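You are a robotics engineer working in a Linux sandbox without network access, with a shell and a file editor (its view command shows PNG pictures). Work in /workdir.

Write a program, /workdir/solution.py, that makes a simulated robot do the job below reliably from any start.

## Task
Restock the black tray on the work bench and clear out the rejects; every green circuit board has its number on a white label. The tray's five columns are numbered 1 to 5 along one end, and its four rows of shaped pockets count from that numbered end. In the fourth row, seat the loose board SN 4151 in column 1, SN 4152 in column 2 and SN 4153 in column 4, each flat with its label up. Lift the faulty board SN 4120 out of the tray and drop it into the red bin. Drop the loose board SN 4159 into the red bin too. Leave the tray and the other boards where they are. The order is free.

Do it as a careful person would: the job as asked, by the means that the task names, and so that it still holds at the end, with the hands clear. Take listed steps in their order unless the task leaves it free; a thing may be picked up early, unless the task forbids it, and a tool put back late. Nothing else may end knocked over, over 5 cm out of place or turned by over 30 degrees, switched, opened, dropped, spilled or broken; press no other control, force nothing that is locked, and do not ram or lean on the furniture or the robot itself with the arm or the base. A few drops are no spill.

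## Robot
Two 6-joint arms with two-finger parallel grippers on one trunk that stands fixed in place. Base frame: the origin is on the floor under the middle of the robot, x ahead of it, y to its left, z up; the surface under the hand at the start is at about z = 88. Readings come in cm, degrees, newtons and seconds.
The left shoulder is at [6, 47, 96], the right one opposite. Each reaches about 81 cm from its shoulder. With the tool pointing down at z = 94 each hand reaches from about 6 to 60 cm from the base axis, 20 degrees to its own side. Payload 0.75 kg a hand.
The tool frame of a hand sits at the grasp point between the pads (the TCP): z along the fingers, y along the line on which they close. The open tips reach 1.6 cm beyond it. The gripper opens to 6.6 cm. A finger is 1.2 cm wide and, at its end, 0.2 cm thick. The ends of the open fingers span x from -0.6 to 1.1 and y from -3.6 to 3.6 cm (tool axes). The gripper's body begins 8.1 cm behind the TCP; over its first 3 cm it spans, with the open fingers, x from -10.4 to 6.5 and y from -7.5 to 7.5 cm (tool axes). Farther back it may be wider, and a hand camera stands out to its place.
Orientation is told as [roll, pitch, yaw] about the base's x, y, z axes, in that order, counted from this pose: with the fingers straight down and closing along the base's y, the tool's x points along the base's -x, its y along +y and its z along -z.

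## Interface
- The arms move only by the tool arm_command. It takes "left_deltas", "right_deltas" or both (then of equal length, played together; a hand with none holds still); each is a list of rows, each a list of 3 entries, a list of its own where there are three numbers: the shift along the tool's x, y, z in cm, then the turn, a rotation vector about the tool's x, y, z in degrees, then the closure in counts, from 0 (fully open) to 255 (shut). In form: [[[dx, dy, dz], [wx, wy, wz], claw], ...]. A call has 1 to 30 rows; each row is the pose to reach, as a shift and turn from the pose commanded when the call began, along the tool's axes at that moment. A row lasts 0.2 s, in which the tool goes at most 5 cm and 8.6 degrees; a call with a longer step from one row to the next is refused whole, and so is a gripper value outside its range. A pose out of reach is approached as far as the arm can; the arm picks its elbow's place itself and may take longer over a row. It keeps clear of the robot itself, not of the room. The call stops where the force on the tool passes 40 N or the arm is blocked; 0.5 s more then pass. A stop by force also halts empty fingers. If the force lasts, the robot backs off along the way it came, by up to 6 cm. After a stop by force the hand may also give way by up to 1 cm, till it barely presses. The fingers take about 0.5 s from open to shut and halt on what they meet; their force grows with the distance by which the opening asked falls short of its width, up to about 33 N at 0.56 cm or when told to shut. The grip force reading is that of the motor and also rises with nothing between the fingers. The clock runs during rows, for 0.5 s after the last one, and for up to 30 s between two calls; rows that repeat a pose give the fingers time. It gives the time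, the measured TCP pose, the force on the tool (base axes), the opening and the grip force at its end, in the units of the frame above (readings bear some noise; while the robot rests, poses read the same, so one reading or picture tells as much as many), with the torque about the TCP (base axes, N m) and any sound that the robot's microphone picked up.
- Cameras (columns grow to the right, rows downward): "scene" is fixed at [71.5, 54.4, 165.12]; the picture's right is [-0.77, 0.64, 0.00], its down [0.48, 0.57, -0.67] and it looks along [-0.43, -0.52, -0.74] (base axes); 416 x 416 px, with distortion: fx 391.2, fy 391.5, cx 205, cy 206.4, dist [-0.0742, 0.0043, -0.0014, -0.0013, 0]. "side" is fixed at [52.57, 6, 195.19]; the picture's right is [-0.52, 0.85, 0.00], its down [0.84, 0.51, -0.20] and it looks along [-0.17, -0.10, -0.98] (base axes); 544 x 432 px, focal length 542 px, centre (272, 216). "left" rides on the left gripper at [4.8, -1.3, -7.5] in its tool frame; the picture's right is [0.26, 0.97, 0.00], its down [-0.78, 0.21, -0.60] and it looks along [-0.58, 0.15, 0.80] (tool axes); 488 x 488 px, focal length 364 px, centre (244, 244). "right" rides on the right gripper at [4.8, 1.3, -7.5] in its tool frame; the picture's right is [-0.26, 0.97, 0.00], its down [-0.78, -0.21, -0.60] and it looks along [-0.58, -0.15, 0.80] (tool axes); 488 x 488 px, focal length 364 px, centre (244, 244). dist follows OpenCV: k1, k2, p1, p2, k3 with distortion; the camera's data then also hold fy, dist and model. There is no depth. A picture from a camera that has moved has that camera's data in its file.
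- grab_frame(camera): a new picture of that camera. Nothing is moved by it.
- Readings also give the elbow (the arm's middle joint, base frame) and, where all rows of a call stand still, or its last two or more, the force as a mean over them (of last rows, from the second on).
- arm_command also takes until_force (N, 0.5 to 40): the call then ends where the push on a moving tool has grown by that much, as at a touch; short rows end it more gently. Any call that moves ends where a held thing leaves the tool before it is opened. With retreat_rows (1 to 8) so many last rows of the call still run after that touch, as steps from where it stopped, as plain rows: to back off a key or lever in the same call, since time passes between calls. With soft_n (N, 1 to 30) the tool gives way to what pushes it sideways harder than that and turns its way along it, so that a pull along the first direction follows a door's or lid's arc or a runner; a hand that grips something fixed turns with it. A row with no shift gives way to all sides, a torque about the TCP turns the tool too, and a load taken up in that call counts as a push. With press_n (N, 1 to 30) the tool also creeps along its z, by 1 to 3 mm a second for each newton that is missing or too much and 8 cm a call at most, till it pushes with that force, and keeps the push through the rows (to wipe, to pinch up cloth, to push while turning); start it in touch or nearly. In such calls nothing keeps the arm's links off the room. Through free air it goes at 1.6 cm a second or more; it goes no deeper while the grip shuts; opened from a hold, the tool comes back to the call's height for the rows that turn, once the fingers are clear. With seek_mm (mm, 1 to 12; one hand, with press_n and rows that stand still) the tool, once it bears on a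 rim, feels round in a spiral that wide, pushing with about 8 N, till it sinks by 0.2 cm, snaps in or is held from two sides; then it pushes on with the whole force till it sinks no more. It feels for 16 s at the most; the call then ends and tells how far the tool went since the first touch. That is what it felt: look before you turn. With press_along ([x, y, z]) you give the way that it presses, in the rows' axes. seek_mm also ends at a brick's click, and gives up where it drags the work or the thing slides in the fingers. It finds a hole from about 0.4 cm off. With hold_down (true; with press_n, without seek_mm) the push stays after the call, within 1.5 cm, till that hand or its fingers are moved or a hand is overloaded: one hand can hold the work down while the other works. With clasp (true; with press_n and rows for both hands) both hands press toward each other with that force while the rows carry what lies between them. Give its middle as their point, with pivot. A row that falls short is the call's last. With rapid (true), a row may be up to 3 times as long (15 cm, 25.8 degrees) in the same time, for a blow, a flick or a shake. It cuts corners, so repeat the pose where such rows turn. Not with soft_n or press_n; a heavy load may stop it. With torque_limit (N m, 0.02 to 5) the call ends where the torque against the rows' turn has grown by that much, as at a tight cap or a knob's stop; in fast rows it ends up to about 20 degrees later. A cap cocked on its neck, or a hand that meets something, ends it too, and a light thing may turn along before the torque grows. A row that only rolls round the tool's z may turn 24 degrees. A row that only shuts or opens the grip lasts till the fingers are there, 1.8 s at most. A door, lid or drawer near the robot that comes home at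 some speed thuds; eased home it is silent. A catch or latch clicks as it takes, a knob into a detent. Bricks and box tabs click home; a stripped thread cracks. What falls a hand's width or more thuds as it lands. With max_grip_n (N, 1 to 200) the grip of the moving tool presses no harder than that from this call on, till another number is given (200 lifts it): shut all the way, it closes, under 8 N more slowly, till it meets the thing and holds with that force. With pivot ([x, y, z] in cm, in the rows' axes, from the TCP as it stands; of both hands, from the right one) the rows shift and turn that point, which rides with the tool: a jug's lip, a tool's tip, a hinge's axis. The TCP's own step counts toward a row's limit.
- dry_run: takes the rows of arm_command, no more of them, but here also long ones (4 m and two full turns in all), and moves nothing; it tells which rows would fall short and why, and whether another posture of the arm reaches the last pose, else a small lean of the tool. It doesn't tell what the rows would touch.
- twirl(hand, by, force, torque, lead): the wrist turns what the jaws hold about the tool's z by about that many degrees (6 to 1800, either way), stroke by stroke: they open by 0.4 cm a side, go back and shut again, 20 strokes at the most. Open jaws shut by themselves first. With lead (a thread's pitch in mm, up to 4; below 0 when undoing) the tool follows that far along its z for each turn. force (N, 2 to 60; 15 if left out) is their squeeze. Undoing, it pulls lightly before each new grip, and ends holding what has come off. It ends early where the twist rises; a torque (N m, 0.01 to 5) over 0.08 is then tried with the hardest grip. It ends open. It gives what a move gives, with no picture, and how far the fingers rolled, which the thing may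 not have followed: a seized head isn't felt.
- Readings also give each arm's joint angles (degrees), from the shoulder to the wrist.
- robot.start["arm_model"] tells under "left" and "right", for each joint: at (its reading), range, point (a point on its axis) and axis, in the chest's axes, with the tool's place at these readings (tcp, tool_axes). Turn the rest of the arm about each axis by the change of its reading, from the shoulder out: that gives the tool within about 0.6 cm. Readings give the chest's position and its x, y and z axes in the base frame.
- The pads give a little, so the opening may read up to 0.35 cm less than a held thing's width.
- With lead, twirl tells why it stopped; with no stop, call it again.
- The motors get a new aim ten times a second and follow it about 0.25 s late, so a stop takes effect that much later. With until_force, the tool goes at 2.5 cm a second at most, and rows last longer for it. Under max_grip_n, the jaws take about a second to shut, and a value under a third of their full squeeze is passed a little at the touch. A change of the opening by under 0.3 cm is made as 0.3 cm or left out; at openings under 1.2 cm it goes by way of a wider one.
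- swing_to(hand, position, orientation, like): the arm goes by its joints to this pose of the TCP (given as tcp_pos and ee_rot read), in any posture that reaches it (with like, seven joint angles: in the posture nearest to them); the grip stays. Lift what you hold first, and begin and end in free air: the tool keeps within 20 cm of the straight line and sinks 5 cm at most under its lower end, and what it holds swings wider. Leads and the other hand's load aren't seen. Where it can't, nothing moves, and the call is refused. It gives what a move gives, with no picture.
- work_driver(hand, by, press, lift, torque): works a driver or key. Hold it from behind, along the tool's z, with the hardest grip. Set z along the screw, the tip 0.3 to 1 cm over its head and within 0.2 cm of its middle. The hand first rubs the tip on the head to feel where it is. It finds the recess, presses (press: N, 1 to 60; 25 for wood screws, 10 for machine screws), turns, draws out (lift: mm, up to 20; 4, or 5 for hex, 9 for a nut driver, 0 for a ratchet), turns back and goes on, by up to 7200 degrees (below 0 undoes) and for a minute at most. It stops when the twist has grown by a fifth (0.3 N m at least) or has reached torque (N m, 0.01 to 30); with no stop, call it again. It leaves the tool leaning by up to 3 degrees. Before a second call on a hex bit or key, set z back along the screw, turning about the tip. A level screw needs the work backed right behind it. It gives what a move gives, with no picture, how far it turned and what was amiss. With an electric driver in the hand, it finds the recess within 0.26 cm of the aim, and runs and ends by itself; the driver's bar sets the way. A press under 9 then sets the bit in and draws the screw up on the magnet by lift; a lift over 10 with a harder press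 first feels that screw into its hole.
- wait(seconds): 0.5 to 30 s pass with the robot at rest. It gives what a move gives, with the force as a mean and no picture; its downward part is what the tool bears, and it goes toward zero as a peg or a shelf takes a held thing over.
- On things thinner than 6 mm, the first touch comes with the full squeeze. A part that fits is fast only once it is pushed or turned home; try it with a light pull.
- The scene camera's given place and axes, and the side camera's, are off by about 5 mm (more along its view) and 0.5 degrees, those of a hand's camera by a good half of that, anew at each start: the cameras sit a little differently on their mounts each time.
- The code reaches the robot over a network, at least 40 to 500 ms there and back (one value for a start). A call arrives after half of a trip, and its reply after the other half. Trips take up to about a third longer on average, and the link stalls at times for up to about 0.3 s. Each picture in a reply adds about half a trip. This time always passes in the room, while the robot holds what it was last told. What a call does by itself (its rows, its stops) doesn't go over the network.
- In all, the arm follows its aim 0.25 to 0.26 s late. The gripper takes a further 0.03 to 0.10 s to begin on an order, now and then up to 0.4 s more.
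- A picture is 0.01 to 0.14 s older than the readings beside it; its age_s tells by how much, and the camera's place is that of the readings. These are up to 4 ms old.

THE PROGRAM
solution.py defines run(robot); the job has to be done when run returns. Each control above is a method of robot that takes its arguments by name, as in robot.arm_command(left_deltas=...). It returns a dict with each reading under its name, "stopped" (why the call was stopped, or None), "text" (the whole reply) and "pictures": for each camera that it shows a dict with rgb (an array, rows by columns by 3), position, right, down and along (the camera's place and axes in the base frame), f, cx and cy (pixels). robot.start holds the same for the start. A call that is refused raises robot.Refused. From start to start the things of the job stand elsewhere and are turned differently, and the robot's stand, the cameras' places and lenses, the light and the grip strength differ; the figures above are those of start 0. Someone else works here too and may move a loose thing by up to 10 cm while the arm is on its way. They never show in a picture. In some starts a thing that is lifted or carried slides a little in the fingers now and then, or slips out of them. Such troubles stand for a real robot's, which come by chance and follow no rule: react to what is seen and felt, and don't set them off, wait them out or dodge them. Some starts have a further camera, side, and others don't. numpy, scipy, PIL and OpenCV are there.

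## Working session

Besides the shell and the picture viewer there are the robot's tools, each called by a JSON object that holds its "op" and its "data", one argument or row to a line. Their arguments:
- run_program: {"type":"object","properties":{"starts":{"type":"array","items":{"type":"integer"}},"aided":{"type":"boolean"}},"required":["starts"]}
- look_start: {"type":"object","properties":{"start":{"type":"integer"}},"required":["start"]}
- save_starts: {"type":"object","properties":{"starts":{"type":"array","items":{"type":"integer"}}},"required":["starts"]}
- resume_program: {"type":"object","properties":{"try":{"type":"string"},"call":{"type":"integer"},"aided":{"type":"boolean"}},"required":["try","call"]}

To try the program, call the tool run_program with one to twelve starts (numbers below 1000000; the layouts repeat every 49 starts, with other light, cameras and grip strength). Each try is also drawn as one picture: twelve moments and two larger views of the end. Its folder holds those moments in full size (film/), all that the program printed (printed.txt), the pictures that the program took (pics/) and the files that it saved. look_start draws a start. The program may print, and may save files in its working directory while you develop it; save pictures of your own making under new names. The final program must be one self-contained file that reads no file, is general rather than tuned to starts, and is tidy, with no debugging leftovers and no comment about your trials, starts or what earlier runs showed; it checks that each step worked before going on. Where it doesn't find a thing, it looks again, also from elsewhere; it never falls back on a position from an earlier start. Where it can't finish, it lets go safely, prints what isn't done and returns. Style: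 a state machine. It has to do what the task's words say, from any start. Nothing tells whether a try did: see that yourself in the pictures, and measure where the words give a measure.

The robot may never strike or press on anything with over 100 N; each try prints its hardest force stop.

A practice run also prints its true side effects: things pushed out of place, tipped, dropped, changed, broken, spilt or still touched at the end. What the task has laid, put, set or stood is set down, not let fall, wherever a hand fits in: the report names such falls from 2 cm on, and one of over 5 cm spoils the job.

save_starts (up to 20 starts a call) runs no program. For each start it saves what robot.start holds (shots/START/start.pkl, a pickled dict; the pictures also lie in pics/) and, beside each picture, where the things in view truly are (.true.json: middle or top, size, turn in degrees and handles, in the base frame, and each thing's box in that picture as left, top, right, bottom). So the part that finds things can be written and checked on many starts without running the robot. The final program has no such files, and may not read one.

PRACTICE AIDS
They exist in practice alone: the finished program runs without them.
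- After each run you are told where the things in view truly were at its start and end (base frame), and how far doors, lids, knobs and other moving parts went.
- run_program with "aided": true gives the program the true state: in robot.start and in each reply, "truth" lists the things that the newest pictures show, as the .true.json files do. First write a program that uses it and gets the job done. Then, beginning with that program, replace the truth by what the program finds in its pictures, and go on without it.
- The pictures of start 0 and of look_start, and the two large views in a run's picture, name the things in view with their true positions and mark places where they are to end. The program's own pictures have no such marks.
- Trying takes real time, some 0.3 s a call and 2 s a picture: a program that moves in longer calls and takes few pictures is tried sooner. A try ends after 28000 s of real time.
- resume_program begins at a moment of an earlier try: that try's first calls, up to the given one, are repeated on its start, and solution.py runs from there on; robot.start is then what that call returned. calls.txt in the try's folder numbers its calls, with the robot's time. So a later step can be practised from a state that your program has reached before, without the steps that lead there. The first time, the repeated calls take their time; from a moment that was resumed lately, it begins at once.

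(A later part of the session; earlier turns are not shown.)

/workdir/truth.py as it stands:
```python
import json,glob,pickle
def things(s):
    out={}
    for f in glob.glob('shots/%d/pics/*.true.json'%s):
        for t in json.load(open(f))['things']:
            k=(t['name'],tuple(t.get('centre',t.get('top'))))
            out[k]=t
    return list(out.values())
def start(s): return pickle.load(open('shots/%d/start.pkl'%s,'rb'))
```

```bash
cd /workdir && cat src/70_job.py
```

```text
# ---------------------------------------------------------------- grips

GRIP_POINT = np.array([-3.415, -0.95, 0.45])       # where the fingertips go, in the board's frame
WIDE_GRIP, NARROW_GRIP = 2.9, 2.3                 # openings on the bench and in a pocket


def grip_pose(lean, tip=0, skew=0):
    """The tool's pose in the frame of a board that it takes by the connector.

    The fingers lean along the connector and stay so in the grip; tip and skew vanish as they close."""
    R = downward(lean, -90) @ turn((tip, 0, 0)) @ turn((0, 0, skew))
    return pose(R, GRIP_POINT - R @ TIP)


GRIPS = sorted((abs(lean) / 10 + abs(tip) / 3 + abs(skew) / 4, lean, tip, skew) for lean in range(-30, 31, 5)
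               for tip in (-12, -8, -4, 0, 4, 8, 12) for skew in (-12, -8, -4, 0, 4, 8, 12))


def strain(scene, arm, tool, opening):
    """How awkward a pose of the tool is: 0 with room and reach to spare, infinite where it can't be taken."""
    points = apply(tool, hand_points(opening))
    room = scene.clearance(points)
    if room < 0.3 or arm.stretch(raised(tool, 2.5)) > REACH or arm.solve(tool) is None:
        return np.inf
    return 6 * max(0, 1.2 - room) ** 2 + max(0, scene.bench + 7 - points[:len(BODY), 2].min())


def plan_grip(scene, arm, board, opening, destination):
    """The best grip on a board at this pose that also suits its pose at the destination (if any); or None."""
    best, least, at_destination = None, np.inf, {}
    for cost, lean, tip, skew in GRIPS:
        if cost >= least:
            break
        if destination is not None and (lean, tip) not in at_destination:
            at_destination[lean, tip] = strain(scene, arm, destination @ grip_pose(lean, 0.45 * tip), NARROW_GRIP)
        cost += at_destination.get((lean, tip), 0)
        if cost < least:
            cost += strain(scene, arm, board @ grip_pose(lean, tip, skew), opening)
        if cost < least:
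            best, least = grip_pose(lean, tip, skew), cost
    return best


# ---------------------------------------------------------------- views

# Rays of a hand's camera that pass the fingers, and that also pass a held board.
ABOVE_FINGERS, BESIDE_LOAD = (0, -0.38, 1), (-0.3, -0.45, 1)


def viewpoint(arm, point, z, yaw, ray):
    """A pose of the tool whose camera, at the height z, has the point on this ray; or as near to that as can be."""
    for pitch in (20, 10, 0):
        R = downward(pitch, yaw)
        for _ in range(4):
            sight = R @ arm.mount[:3, :3] @ ray
            position = point + sight * (z - point[2]) / min(sight[2], -0.5) - R @ arm.mount[:3, 3]
            out = (position - arm.shoulder) * (1, 1, 0)
            position += out * (np.clip(np.linalg.norm(out), 22, 62) / np.linalg.norm(out) - 1)
            T = arm.aloft(pose(R, position))
            R = T[:3, :3]
        if arm.solve_about(T) is not None:
            break
    return T


# ---------------------------------------------------------------- the job

class Order:
    def __init__(self, number, from_tray, destination):
        self.number, self.from_tray, self.destination = number, from_tray, destination
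        self.done, self.tries = False, 0

    def __str__(self):
        if self.destination == BIN:
            return f'SN {self.number} into the bin'
        return f'SN {self.number} into row {self.destination[0]}, column {self.destination[1]}'


MAX_TRIES, MAX_SETBACKS = 7, 30
# Views of the tray that calibrate an arm: x and height in the tray's frame, pitch and yaw.
TRAY_VIEWS = [(-18, 14, 28, 0), (-18, 12, 15, -45), (-19, 10, 0, -90), (-14, 16, 22, -80), (-22, 20, 12, 15)]
# Places from which the bench is searched, in the tray's frame, on each arm's side.
LOOKOUTS = [(-16, 30), (-16, 43), (-4, 34), (-28, 34), (-20, 9), (-4, 9), (-4, 50), (-28, 52), (-36, 10)]


class Job:
    """The state machine: each state is a method that returns the next one."""

    def __init__(self, robot):
        self.arms = [Arm(robot, 'left'), Arm(robot, 'right')]
        self.scene = Scene(robot, self.arms)
        self.orders = [Order(*order) for order in ORDERS]
        self.arm = self.order = self.board = self.grip = self.origin = None
        self.lookouts, self.setbacks, self.reviews, self.calibrated = [], 0, 0, False

    def run(self):
        state = self.make_room
        while state:
            try:
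                state = state()
            except Setback as setback:
                print(f'Setback in {state.__name__}: {setback}')
                self.setbacks += 1
                state = self.recover if self.setbacks < MAX_SETBACKS + 5 else None
        undone = [str(order) for order in self.orders if not order.done]
        print('Not done: ' + '; '.join(undone) if undone else 'The job is done.')

    # -- helpers

    def park(self, arm):
        arm.travel(pose(downward(0, 0), (32, arm.side * 42, BENCH + 23)))

    def use(self, arm):
        """Makes this arm the working one; the other gets out of its way."""
        if self.arm not in (None, arm):
            self.park(self.arm)
        self.arm = arm

    def nearest_arms(self, point):
        return sorted(self.arms, key=lambda arm: np.linalg.norm(arm.shoulder - point))

    def look_from(self, arm, T):
        self.use(arm)
        arm.travel(T)
        return self.scene.look(arm)

    def plan_search(self, near=None):
        """Lines up the views of a search: first round a likely place, then over the whole bench."""
        self.lookouts = [] if near is None else [(near, yaw) for yaw in (0, -70, 70)]
        self.lookouts += [(apply(self.scene.tray, (x, side * y, 0)), yaw)
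                          for yaw in (0, -50) for x, y in LOOKOUTS for side in (1, -1)]

    def survey(self, point, yaw):
        """Looks down at this point from high up, with the nearer arm, and takes in all that is there."""
        arm = self.nearest_arms(point)[0]
        self.scene.scan(arm, self.look_from(arm, viewpoint(arm, point, self.scene.bench + 33, yaw, ABOVE_FINGERS)))

    def measure_bin(self, arm, yaw):
        """Looks at the bin from more and more sides until its pose is certain."""
        scene, views = self.scene, []
        for offset, height in ((0, 27), (90, 31), (-90, 31), (45, 35)):
            point = scene.bin[:3, 3] + (0, 0, BIN_HEIGHT)
            ray = ABOVE_FINGERS if arm.load is None else BESIDE_LOAD
            views.append(self.look_from(arm, viewpoint(arm, point, scene.bench + height, yaw + offset, ray)))
            if scene.spot_bin(views):
                return True
        return False

    def open_orders(self):
        return [order for order in self.orders if not order.done and order.tries < MAX_TRIES]

    def seat_of(self, order):
        return None if order.destination == BIN else self.scene.tray @ seat(*order.destination)

    def opening_for(self, board):
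        sunk = self.scene.pocket_of(board) and apply(inv(self.scene.tray) @ board.pose, GRIP_POINT)[2] < 0.1
        return NARROW_GRIP if sunk else WIDE_GRIP

    # -- states: getting ready

    def make_room(self):
        for arm in self.arms:
            arm.set_opening(FULL_OPENING)
            self.park(arm)
        return self.locate_tray

    def locate_tray(self):
        for x, y, yaw in itertools.product((32, 42), (10, -10, 25, -25), (0, -40)):
            arm = self.arms[y < 0]
            view = self.look_from(arm, pose(downward(10, yaw), (x, y, BENCH + 27)))
            self.scene.search_tray(arm, view, self.scene.search(view))
            if self.scene.tray_seen:
                return self.calibrate
        print('The tray was not found.')
        return self.finish

    def calibrate(self):
        scene = self.scene
        for arm in sorted(self.arms, key=lambda arm: arm is not self.arm):
            for x, height, pitch, yaw in TRAY_VIEWS:
                view = self.look_from(arm, pose(downward(pitch, yaw), apply(scene.tray, (x, 3 + 9 * arm.side, height))))
                if not scene.tray_seen:
                    scene.search_tray(arm, view, scene.search(view))
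                if scene.tray_seen:
                    scene.tray_fixes.append(scene.tray_fix)
                    scene.calibrate()
            if sum(fix.arm is arm for fix in scene.tray_fixes) < 3:
                raise Setback(f'the {arm.name} camera saw too little of the tray')
            scene.scan(arm, view)
            self.survey(apply(scene.tray, (-14, 33 * arm.side, 0)), 0)
        self.calibrated = True
        self.plan_search()
        return self.choose

    # -- states: finding the next board

    def choose(self):
        scene, orders = self.scene, self.open_orders()
        if not orders:
            return self.review
        candidates = []
        for board in scene.boards:
            order = next((order for order in orders if order.number == board.number), None)
            pocket = scene.pocket_of(board)
            if order:
                wanted = scene.bin_sure or order.destination != BIN
            elif pocket:
                wanted = board.number is None and any(order.from_tray or pocket == order.destination for order in orders)
            else:
                wanted = board.number is None and not scene.in_bin(board)
            if wanted and board.visits < 3:
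                away = np.linalg.norm(board.pose[:3, 3] - self.nearest_arms(board.pose[:3, 3])[0].shoulder)
                other = self.nearest_arms(board.pose[:3, 3])[0] is not self.arm
                candidates.append((100 * (pocket is not None) + 60 * other + away, board))
        if candidates:
            self.board = min(candidates, key=lambda candidate: candidate[0])[1]
            return self.inspect
        return self.search if self.lookouts else self.review

    def search(self):
        scene = self.scene
        if scene.bin is not None and not scene.bin_sure:
            if not self.measure_bin(self.nearest_arms(scene.bin[:3, 3])[0], 0):
                scene.bin = None
        else:
            self.survey(*self.lookouts.pop(0))
        return self.choose

    def inspect(self):
        """Reads the board's label from above."""
        scene, board = self.scene, self.board
        arm = self.nearest_arms(board.pose[:3, 3])[0]
        board.visits += 1
        yaw = yaw_of(board.pose) - 90 + (0, 30, -30)[board.visits - 1]
        view = self.look_from(arm, viewpoint(arm, board.pose[:3, 3], CRUISE + 10.3, yaw, ABOVE_FINGERS))
        if not scene.watch(arm, view, board):
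            scene.boards.remove(board)
            self.plan_search(board.pose[:3, 3])
            return self.search
        self.order = next((order for order in self.open_orders() if order.number == board.number), None)
        if self.order is None:
            return self.choose
        board.visits = 0
        self.order.from_tray = False
        if scene.in_bin(board) if self.order.destination == BIN else scene.seated(board, self.order.destination):
            self.order.done = True
            return self.choose
        return self.approach if scene.bin_sure or self.order.destination != BIN else self.choose

    # -- states: picking

    def approach(self):
        """Chooses the arm and the grip, and brings the fingers over the connector."""
        scene, board = self.scene, self.board
        self.order.tries += 1
        opening = self.opening_for(board)
        for arm in self.nearest_arms(board.pose[:3, 3]):
            self.grip = plan_grip(scene, arm, board.pose, opening, self.seat_of(self.order))
            if self.grip is not None:
                break
        else:
            raise Setback('no grip suits both the board and its destination')
        self.use(arm)
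        arm.set_opening(opening)
        planned = board.pose
        view = self.look_from(arm, planned @ self.grip)
        if not scene.watch(arm, view, board) or np.any(np.greater(gap(planned, board.pose), (1.2, 6))):
            raise Setback('the board is no longer where it was')
        return self.take

    def take(self):
        """Lowers the fingers round the connector, checking by eye at each stage, and closes them."""
        scene, arm, board = self.scene, self.arm, self.board
        planned = board.pose
        for height, tolerance in ((2.8, 0.5), (1.1, 0.16), (0, 0.2)):
            for attempt in range(5):
                arm.settle(raised(board.pose @ self.grip, height), TIP, tolerance / 2)
                if not scene.watch(arm, scene.look(arm), board) or np.any(np.greater(gap(planned, board.pose), (1.0, 8))):
                    raise Setback('the board has moved')
                miss = np.linalg.norm(arm.miss(arm.within_reach(raised(board.pose @ self.grip, height), FULL_REACH), TIP)[0])
                if miss < tolerance * (1 + 0.25 * attempt):
                    break
            else:
                raise Setback('the fingers do not get to the connector')
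        if board.number != self.order.number:
            raise Setback('the label reads differently from close by')
        self.origin = board.pose
        arm.set_opening(0)
        if not 1.1 < arm.opening < 2.0:
            raise Setback(f'the fingers closed to {arm.opening} cm')
        arm.load = inv(arm.tool) @ board.pose
        return self.lift

    def lift(self):
        arm = self.arm
        arm.move(raised(arm.tool, 2), 0.3)
        self.scene.look(arm)
        arm.rise()
        self.scene.look(arm)
        return self.carry_to_bin if self.order.destination == BIN else self.carry_to_pocket

    # -- states: seating

    def carry_to_pocket(self):
        scene, arm = self.scene, self.arm
        for height in (12, 16):
            target = self.seat_of(self.order)
            self.look_from(arm, viewpoint(arm, target[:3, 3], CRUISE + height, yaw_of(target) - 90, BESIDE_LOAD))
            if scene.tray_seen:
                arm.travel(self.seat_of(self.order) @ inv(arm.load))
                return self.insert
        raise Setback('the pocket is not in sight')

    def steer(self, target, height):
        """Moves the held board to this height over the pose target(), looks, and gives its corners' errors."""
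        arm = self.arm
        arm.settle(raised(target(), height) @ inv(arm.load), arm.load[:3, 3], 0.07 if height < 2 else 0.3)
        self.scene.look(arm)
        outline = np.c_[BOARD_OUTLINE, np.zeros(6)]
        return apply(inv(raised(target(), height)) @ arm.tool @ arm.load, outline) - outline

    def insert(self):
        """Lines the board up with the pocket's rim, then lowers it onto the supports."""
        for height, sideways, upright in ((3.2, 0.5, 0.6), (1.8, 0.1, 0.35), (0.7, 0.45, 0.4), (-0.05, 0.5, 0.3)):
            for attempt in range(6 if height > 1 else 2):
                errors = np.abs(self.steer(lambda: self.seat_of(self.order), height))
                if errors[:, :2].max() < sideways + 0.015 * attempt and errors[:, 2].max() < upright:
                    break
            else:
                raise Setback('the board does not go into the pocket')
        return self.release

    def let_go(self, opening):
        arm = self.arm
        self.board.fix = Fix(arm, arm.joints, inv(arm.mount) @ arm.load)
        arm.load = None
        arm.set_opening(opening)
        arm.move(raised(arm.tool, 2), 0.3)
        arm.rise()

    def release(self):
        scene, arm = self.scene, self.arm
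        self.let_go(NARROW_GRIP)
        if not scene.watch(arm, scene.look(arm), self.board) or not scene.seated(self.board, self.order.destination):
            raise Setback('the board is not seated')
        self.order.done = True
        return self.choose

    # -- states: discarding

    def place_in_bin(self):
        """The tool's pose that holds the board inside the bin."""
        scene, arm = self.scene, self.arm
        tools = [arm.within_reach(scene.bin @ flat(0, 0, 3.0, yaw) @ flat(0.7, 0, 0, 0) @ inv(arm.load)) for yaw in (0, 180)]
        options = [(joints, tool) for tool in tools if (joints := arm.solve(tool)) is not None]
        if not options:
            raise Setback('the bin is out of reach')
        return min(options, key=lambda option: abs(option[0][5] - arm.joints[5]))[1]

    def carry_to_bin(self):
        if not self.measure_bin(self.arm, yaw_of(self.place_in_bin()) + 180):
            raise Setback('the bin is not in sight')
        return self.drop

    def drop(self):
        scene, arm = self.scene, self.arm
        goal = self.place_in_bin()
        arm.travel(goal)
        arm.settle(goal, TIP, 0.4)
        self.let_go(WIDE_GRIP)
        view = scene.look(arm)
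        scene.boards.remove(self.board)
        self.order.done = True
        return self.choose

    # -- states: trouble and the end

    def recover(self):
        scene, arm = self.scene, self.arm
        if arm is None:
            return self.make_room if self.setbacks < 3 else None
        if arm.load is not None:
            try:
                scene.look(arm)
            except Setback:
                self.board.fix = Fix(arm, arm.joints, inv(arm.mount) @ arm.load)
                arm.load = None
        if arm.load is not None:
            self.order.tries += 1
            return self.lift if self.order.tries < MAX_TRIES else self.put_back
        if arm.claw == 255:
            arm.set_opening(NARROW_GRIP)
        arm.rise()
        if self.setbacks >= MAX_SETBACKS:
            return self.finish
        return self.choose if self.calibrated else self.locate_tray

    def put_back(self):
        arm = self.arm
        self.look_from(arm, self.origin @ inv(arm.load))
        for height in (1.8, 0):
            self.steer(lambda: self.origin, height)
        self.let_go(NARROW_GRIP)
        return self.choose

    def review(self):
        return self.finish

    def finish(self):
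        if self.arm:
            self.park(self.arm)
        return None


def run(robot):
    Job(robot).run()
```

```bash
cd /workdir && cat dev/debug.py dev/show.py dev/core.py dev/layouts.py dev/ed.py; ls runs
```

```text
# ================= development only =================
import pickle, time, sys, traceback
np.set_printoptions(precision=2, suppress=True, linewidth=220)
_LOG = open('log.txt', 'w'); _REC = []; _ST = {'truth': None, 'state': '', 't': 0, 'n': 0, 'calls': 0}
def log(*a):
    print('%4d %6.1f' % (_ST['calls'], _ST['t']), *a, file=_LOG, flush=True)
class _Spy:
    def __init__(s, r): s.r = r; s.start = r.start; s.Refused = r.Refused
    def __getattr__(s, name):
        def call(**kw):
            rep = getattr(s.r, name)(**kw)
            _ST['calls'] += 1
            _ST['t'] = rep.get('time_s', _ST['t'])
            if name == 'grab_frame':
                _ST['truth'] = rep.get('truth'); _ST['pic'] = rep['pictures'][kw['camera']]
            if rep.get('stopped'): log('STOPPED', rep['stopped'])
            _ST['rep'] = rep
            return rep
        return call
def _fmt(T): return '%s rpy%s' % (T[:3, 3], Rotation.from_matrix(T[:3, :3]).as_euler('xyz', degrees=True).round(1))
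_look = Scene.look
def _look2(self, arm):
    err = None; view = None; before = self.tray if self.tray_fix else None; load0 = arm.load
    try:
        view = _look(self, arm)
    except Setback as e:
        err = e
    _ST['n'] += 1
    cv2.imwrite('p%03d.png' % _ST['n'], _ST['pic']['rgb'][..., ::-1])
    _REC.append(dict(n=_ST['n'], state=_ST['state'], arm=arm.name, joints=arm.joints, offsets=arm.offsets, tool=arm.tool, mount=arm.mount, opening=arm.opening, load=arm.load, load0=load0,
                     tray0=before, tray=self.tray if self.tray_fix else None, tray_seen=self.tray_seen, bin=self.bin, bench=self.bench, boards=[(b.pose, b.number) for b in self.boards],
                     pic={k: v for k, v in _ST['pic'].items() if k != 'rgb'}, truth=_ST['truth'], calls=_ST['calls']))
    s = '  p%d %s tcp%s op%.2f' % (_ST['n'], arm.name[0], arm.tool[:3, 3], arm.opening)
    if self.tray_seen and before is not None:
        pt = apply(inv(before), arm.tool[:3, 3]) * (1, 1, 0); d = inv(before) @ self.tray
        L = spread(-pt, 1, 0) ; M = np.c_[np.eye(3), -np.cross(np.eye(3), pt)]
        s += ' tray d%s %.2f sd%s' % (apply(d, pt) - pt, gap(before, self.tray)[1], np.sqrt(np.diag(M @ self.tray_covariance @ M.T)))
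    if arm.load is not None and not err:
        I = inv(arm.load); s += ' tip@board%s r%s' % (apply(I, TIP) - GRIP_POINT, turn_vector(inv(grip_pose(0)) @ I).round(1))
    log(s, err or '')
    if err: raise err
    return view
Scene.look = _look2
_watch = Scene.watch
def _watch2(self, arm, view, board):
    b = board.pose; ok = _watch(self, arm, view, board); I = inv(board.pose) @ arm.tool
    log('    watch', ok, board.number, _fmt(board.pose), 'd%.2f' % gap(b, board.pose)[0], 'tip', apply(I, TIP) - GRIP_POINT, turn_vector(inv(grip_pose(0)) @ I).round(1))
    return ok
Scene.watch = _watch2
_scan = Scene.scan
def _scan2(self, arm, view):
    _scan(self, arm, view)
    log('    scan', [(tuple(b.pose[:3, 3].round(1).tolist()), round(yaw_of(b.pose)), b.number) for b in self.boards if not self.pocket_of(b)], [self.pocket_of(b) for b in self.boards if self.pocket_of(b)])
Scene.scan = _scan2
_spot = Scene.spot_bin
def _spot2(self, view):
    r = _spot(self, view)
    if self.bin is not None: log('    bin', r, self.bin_sure, self.bin[:2, 3], round(yaw_of(self.bin)))
    return r
Scene.spot_bin = _spot2
_cal = Scene.calibrate
def _cal2(self):
    r = _cal(self)
    if len(self.tray_fixes) in (5, 10): log('    cal', self.arms[0].offsets, self.arms[1].offsets, '%.2f' % self.bench, 'rms %.2f' % np.sqrt(np.mean(r[16:] ** 2)), _fmt(self.tray), [a.mount[:3, 3] - MOUNTS[a.name][:3, 3] for a in self.arms])
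Scene.calibrate = _cal2
_steer = Job.steer
def _steer2(self, target, height):
    e = _steer(self, target, height)
    log('    steer h%.2f' % height, 'mean', e[[0, 1, 2]].mean(0), 'max', np.abs(e).max(0))
    return e
Job.steer = _steer2
_play = Arm.play
def _play2(self, path):
    q0, s0 = self.joints, self.slack
    _play(self, path)
    if VERBOSE: log('      play n%d' % len(path), path[-1] - q0, 'err', self.joints - path[-1], 's0', s0, 'xyz', self.tool[:3, 3] - self.tool_at(path[-1])[:3, 3])
Arm.play = _play2
VERBOSE = True
def _wrap_state(name):
    f = getattr(Job, name)
    def g(self):
        _ST['state'] = name; log(name.upper(), self.order.number if self.order else '')
        try:
            return f(self)
        except Setback as e:
            log('SETBACK', name, e); raise
    g.__name__ = name
    setattr(Job, name, g)
for _n in 'make_room locate_tray calibrate search inspect approach take lift carry_to_pocket insert release carry_to_bin drop recover put_back review finish find_bin turn_over lay_aside'.split():
    if hasattr(Job, _n): _wrap_state(_n)
def run(robot):
    t = time.time()
    try:
        Job(_Spy(robot)).run()
    finally:
        pickle.dump(_REC, open('rec.pkl', 'wb'))
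        print('pics', _ST['n'], 'calls', _ST['calls'], 'sim %.0f' % _ST['t'], 'real %.0f' % (time.time() - t))
import sys
sys.path.insert(0,'/workdir/dev')
from core import *
def rec(run): 
    d=glob.glob('/workdir/runs/%s'%run)[0]; return d,{r['n']:r for r in pickle.load(open(d+'/rec.pkl','rb'))}
def getview(d,r,hide=True):
    v=View({**r['pic'],'rgb':cv2.imread(d+'/p%03d.png'%r['n'])[...,::-1]}); v.camera=r['tool']@r['mount']
    if hide: hide_fingers(v,r['mount'],r['opening'])
    return v
def pic(d,r,ov=True):
    v=getview(d,r)
    if not ov: return v.rgb[...,::-1].astype(np.uint8).copy()
    C=inv(v.camera)
    im=overlay(v,tray=None if r['tray'] is None else C@r['tray'])
    if r['load'] is not None: draw(im,v,inv(r['mount'])@r['load'],BOARD_OUTLINE)
    if r['bin'] is not None:
        x,y=BIN_SIZE; P=[(-x,-y,6),(-x,y,6),(x,y,6),(x,-y,6)]
        if apply(C@r['bin'],P)[:,2].min()>1: draw(im,v,C@r['bin'],P,(255,255,0))
    return im
if __name__=='__main__':
    d,R=rec(sys.argv[1]); ns=[int(a) for a in sys.argv[2:] if a.isdigit()]
    cv2.imwrite('/workdir/v/a.png',mont([pic(d,R[n],'raw' not in sys.argv) for n in ns],3 if len(ns)!=4 else 2,labels=['%d %s'%(n,R[n]['state']) for n in ns]))
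import sys,os,glob,pickle,time,json
sys.path.insert(0,'/workdir')
import base64,math,cv2,numpy as np
from scipy.spatial.transform import Rotation
from collections import namedtuple
from mont import mont
np.set_printoptions(precision=2,suppress=True,linewidth=200)
BOARD_FACE=open('/workdir/dev/face.txt').read()
for f in sorted(glob.glob('/workdir/src/[1-4]*.py')): exec(compile(open(f).read(),f,'exec'))
def load(run,pat='*'):
    return [pickle.load(open(f,'rb')) for f in sorted(glob.glob('/workdir/runs/%s*/s[0-9][0-9][0-9]_%s.pkl'%(run,pat)))]
def bgr(s): return cv2.cvtColor(s['pic']['rgb'],cv2.COLOR_RGB2BGR)
def draw(im,v,T,P,col=(0,0,255),closed=True,s=1):
    P=np.asarray(P,float)
    if P.shape[1]==2: P=np.c_[P,np.zeros(len(P))]
    q=(v.pixels(apply(T,P))+.5)*s-.5
    cv2.polylines(im,[np.round(np.clip(q,-1e4,1e4)*16).astype(np.int32)],closed,col,1,cv2.LINE_AA,4)
MOUNT={'left':pose(turn([-31.164,-23.989,72.442]),[4.82,-1.29,-7.45]),'right':pose(turn([-25.691,-33.379,100.8]),[4.82,1.29,-7.45])}
def hview(s,h=None):
    h=h or s['cam']; v=View(s['pic'] if 'pic' in s else s['pictures'][h]); hide_fingers(v,MOUNT[h],s[h+'_opening']); return v
def overlay(v,boards=(),tray=None):
    im=v.rgb[...,::-1].astype(np.uint8).copy()
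    cv2.drawContours(im,cv2.findContours(v.clear,cv2.RETR_LIST,cv2.CHAIN_APPROX_SIMPLE)[0],-1,(255,128,0),1)
    for s in boards:
        draw(im,v,s.pose,BOARD_OUTLINE); cv2.putText(im,'%.2f'%s.match,tuple(int(a) for a in v.pixels(s.pose[:3,3])-(25,0)),0,.45,(255,0,255),2)
    if tray is not None:
        P=apply(tray,pocket_edges(POCKETS)[0])
        for p in v.pixels(P[P[:,2]>2]):
            if v.inside(p): im[int(round(p[1])),int(round(p[0]))]=(0,255,255)
        for a,b in (TRAY_OUTER,TRAY_INNER):
            for u0,u1 in (((-a,-b),(-a,b)),((-a,b),(a,b)),((a,b),(a,-b)),((a,-b),(-a,-b))):
                L=np.c_[np.linspace(u0,u1,40),np.full(40,TRAY_RIM)]; L=L[apply(tray,L)[:,2]>3]
                if len(L)>1: draw(im,v,tray,L,(0,255,0),False)
    return im
import sys; sys.path.insert(0,'/workdir/dev'); sys.path.insert(0,'/workdir')
from core import *
from truth import things
def layout(s):
    T=things(s); out={}
    p={t['name'][-2:]:t for t in T if 'pocket' in t['name']}
    k=sorted(p)[0]; col=int(k[1]); yaw=p[k]['yaw']-90
    out['tray']=flat(*p[k]['top'][:2],92.35,yaw)@inv(pose(None,pocket_middle(4,col)))
    b=[t for t in T if t['name']=='rework bin']
    out['bin']=flat(*b[0]['centre'][:2],88,b[0]['yaw']) if b else None
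    out['boards']=[flat(*t['centre'][:2],88.16,t['yaw']-90) for t in T if t['name']=='circuit board' and t['centre'][2]<89.5]
    out['other']={t['name']:t['centre'] for t in T if 'centre' in t and t['name'] not in('circuit board','rework bin')}
    return out
if __name__=='__main__':
  for s in range(40):
    L=layout(s); I=inv(L['tray']); o='%2d tray %5.1f %5.1f'%(s,*L['tray'][:2,3])
    if L['bin'] is not None: o+=' bin %5.1f %5.1f %4.0f'%(*(I@L['bin'])[:2,3],yaw_of(L['bin']))
    for B in sorted(L['boards'],key=lambda B:B[1,3]):
        g=apply(B,(-3.415,-0.95,0.45)); r=I@B
        d=box_distance(apply(inv(L['bin']),[g]),-8,8,-5.75,5.75,0,6) if L['bin'] is not None else -1
        o+=' | %5.1f %5.1f %4.0f'%(*r[:2,3],yaw_of(r))+(' d%.1f'%d if r[1,3]>0 else '')
    print(o)
def sub(f,a,b,n=1):
    f='/workdir/'+f; s=open(f).read(); assert s.count(a)>=1,(f,a); assert n==0 or s.count(a)==n,(f,a,s.count(a)); open(f,'w').write(s.replace(a,b))
def between(f,a,b,new):
    f='/workdir/'+f; s=open(f).read(); i=s.index(a); j=s.index(b,i) if b else len(s); open(f,'w').write(s[:i]+new+s[j:])
003_start0
004_start0
005_start0
005_start13
005_start3
006_start0
007_start0
007_start10
007_start5
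007_start6
```

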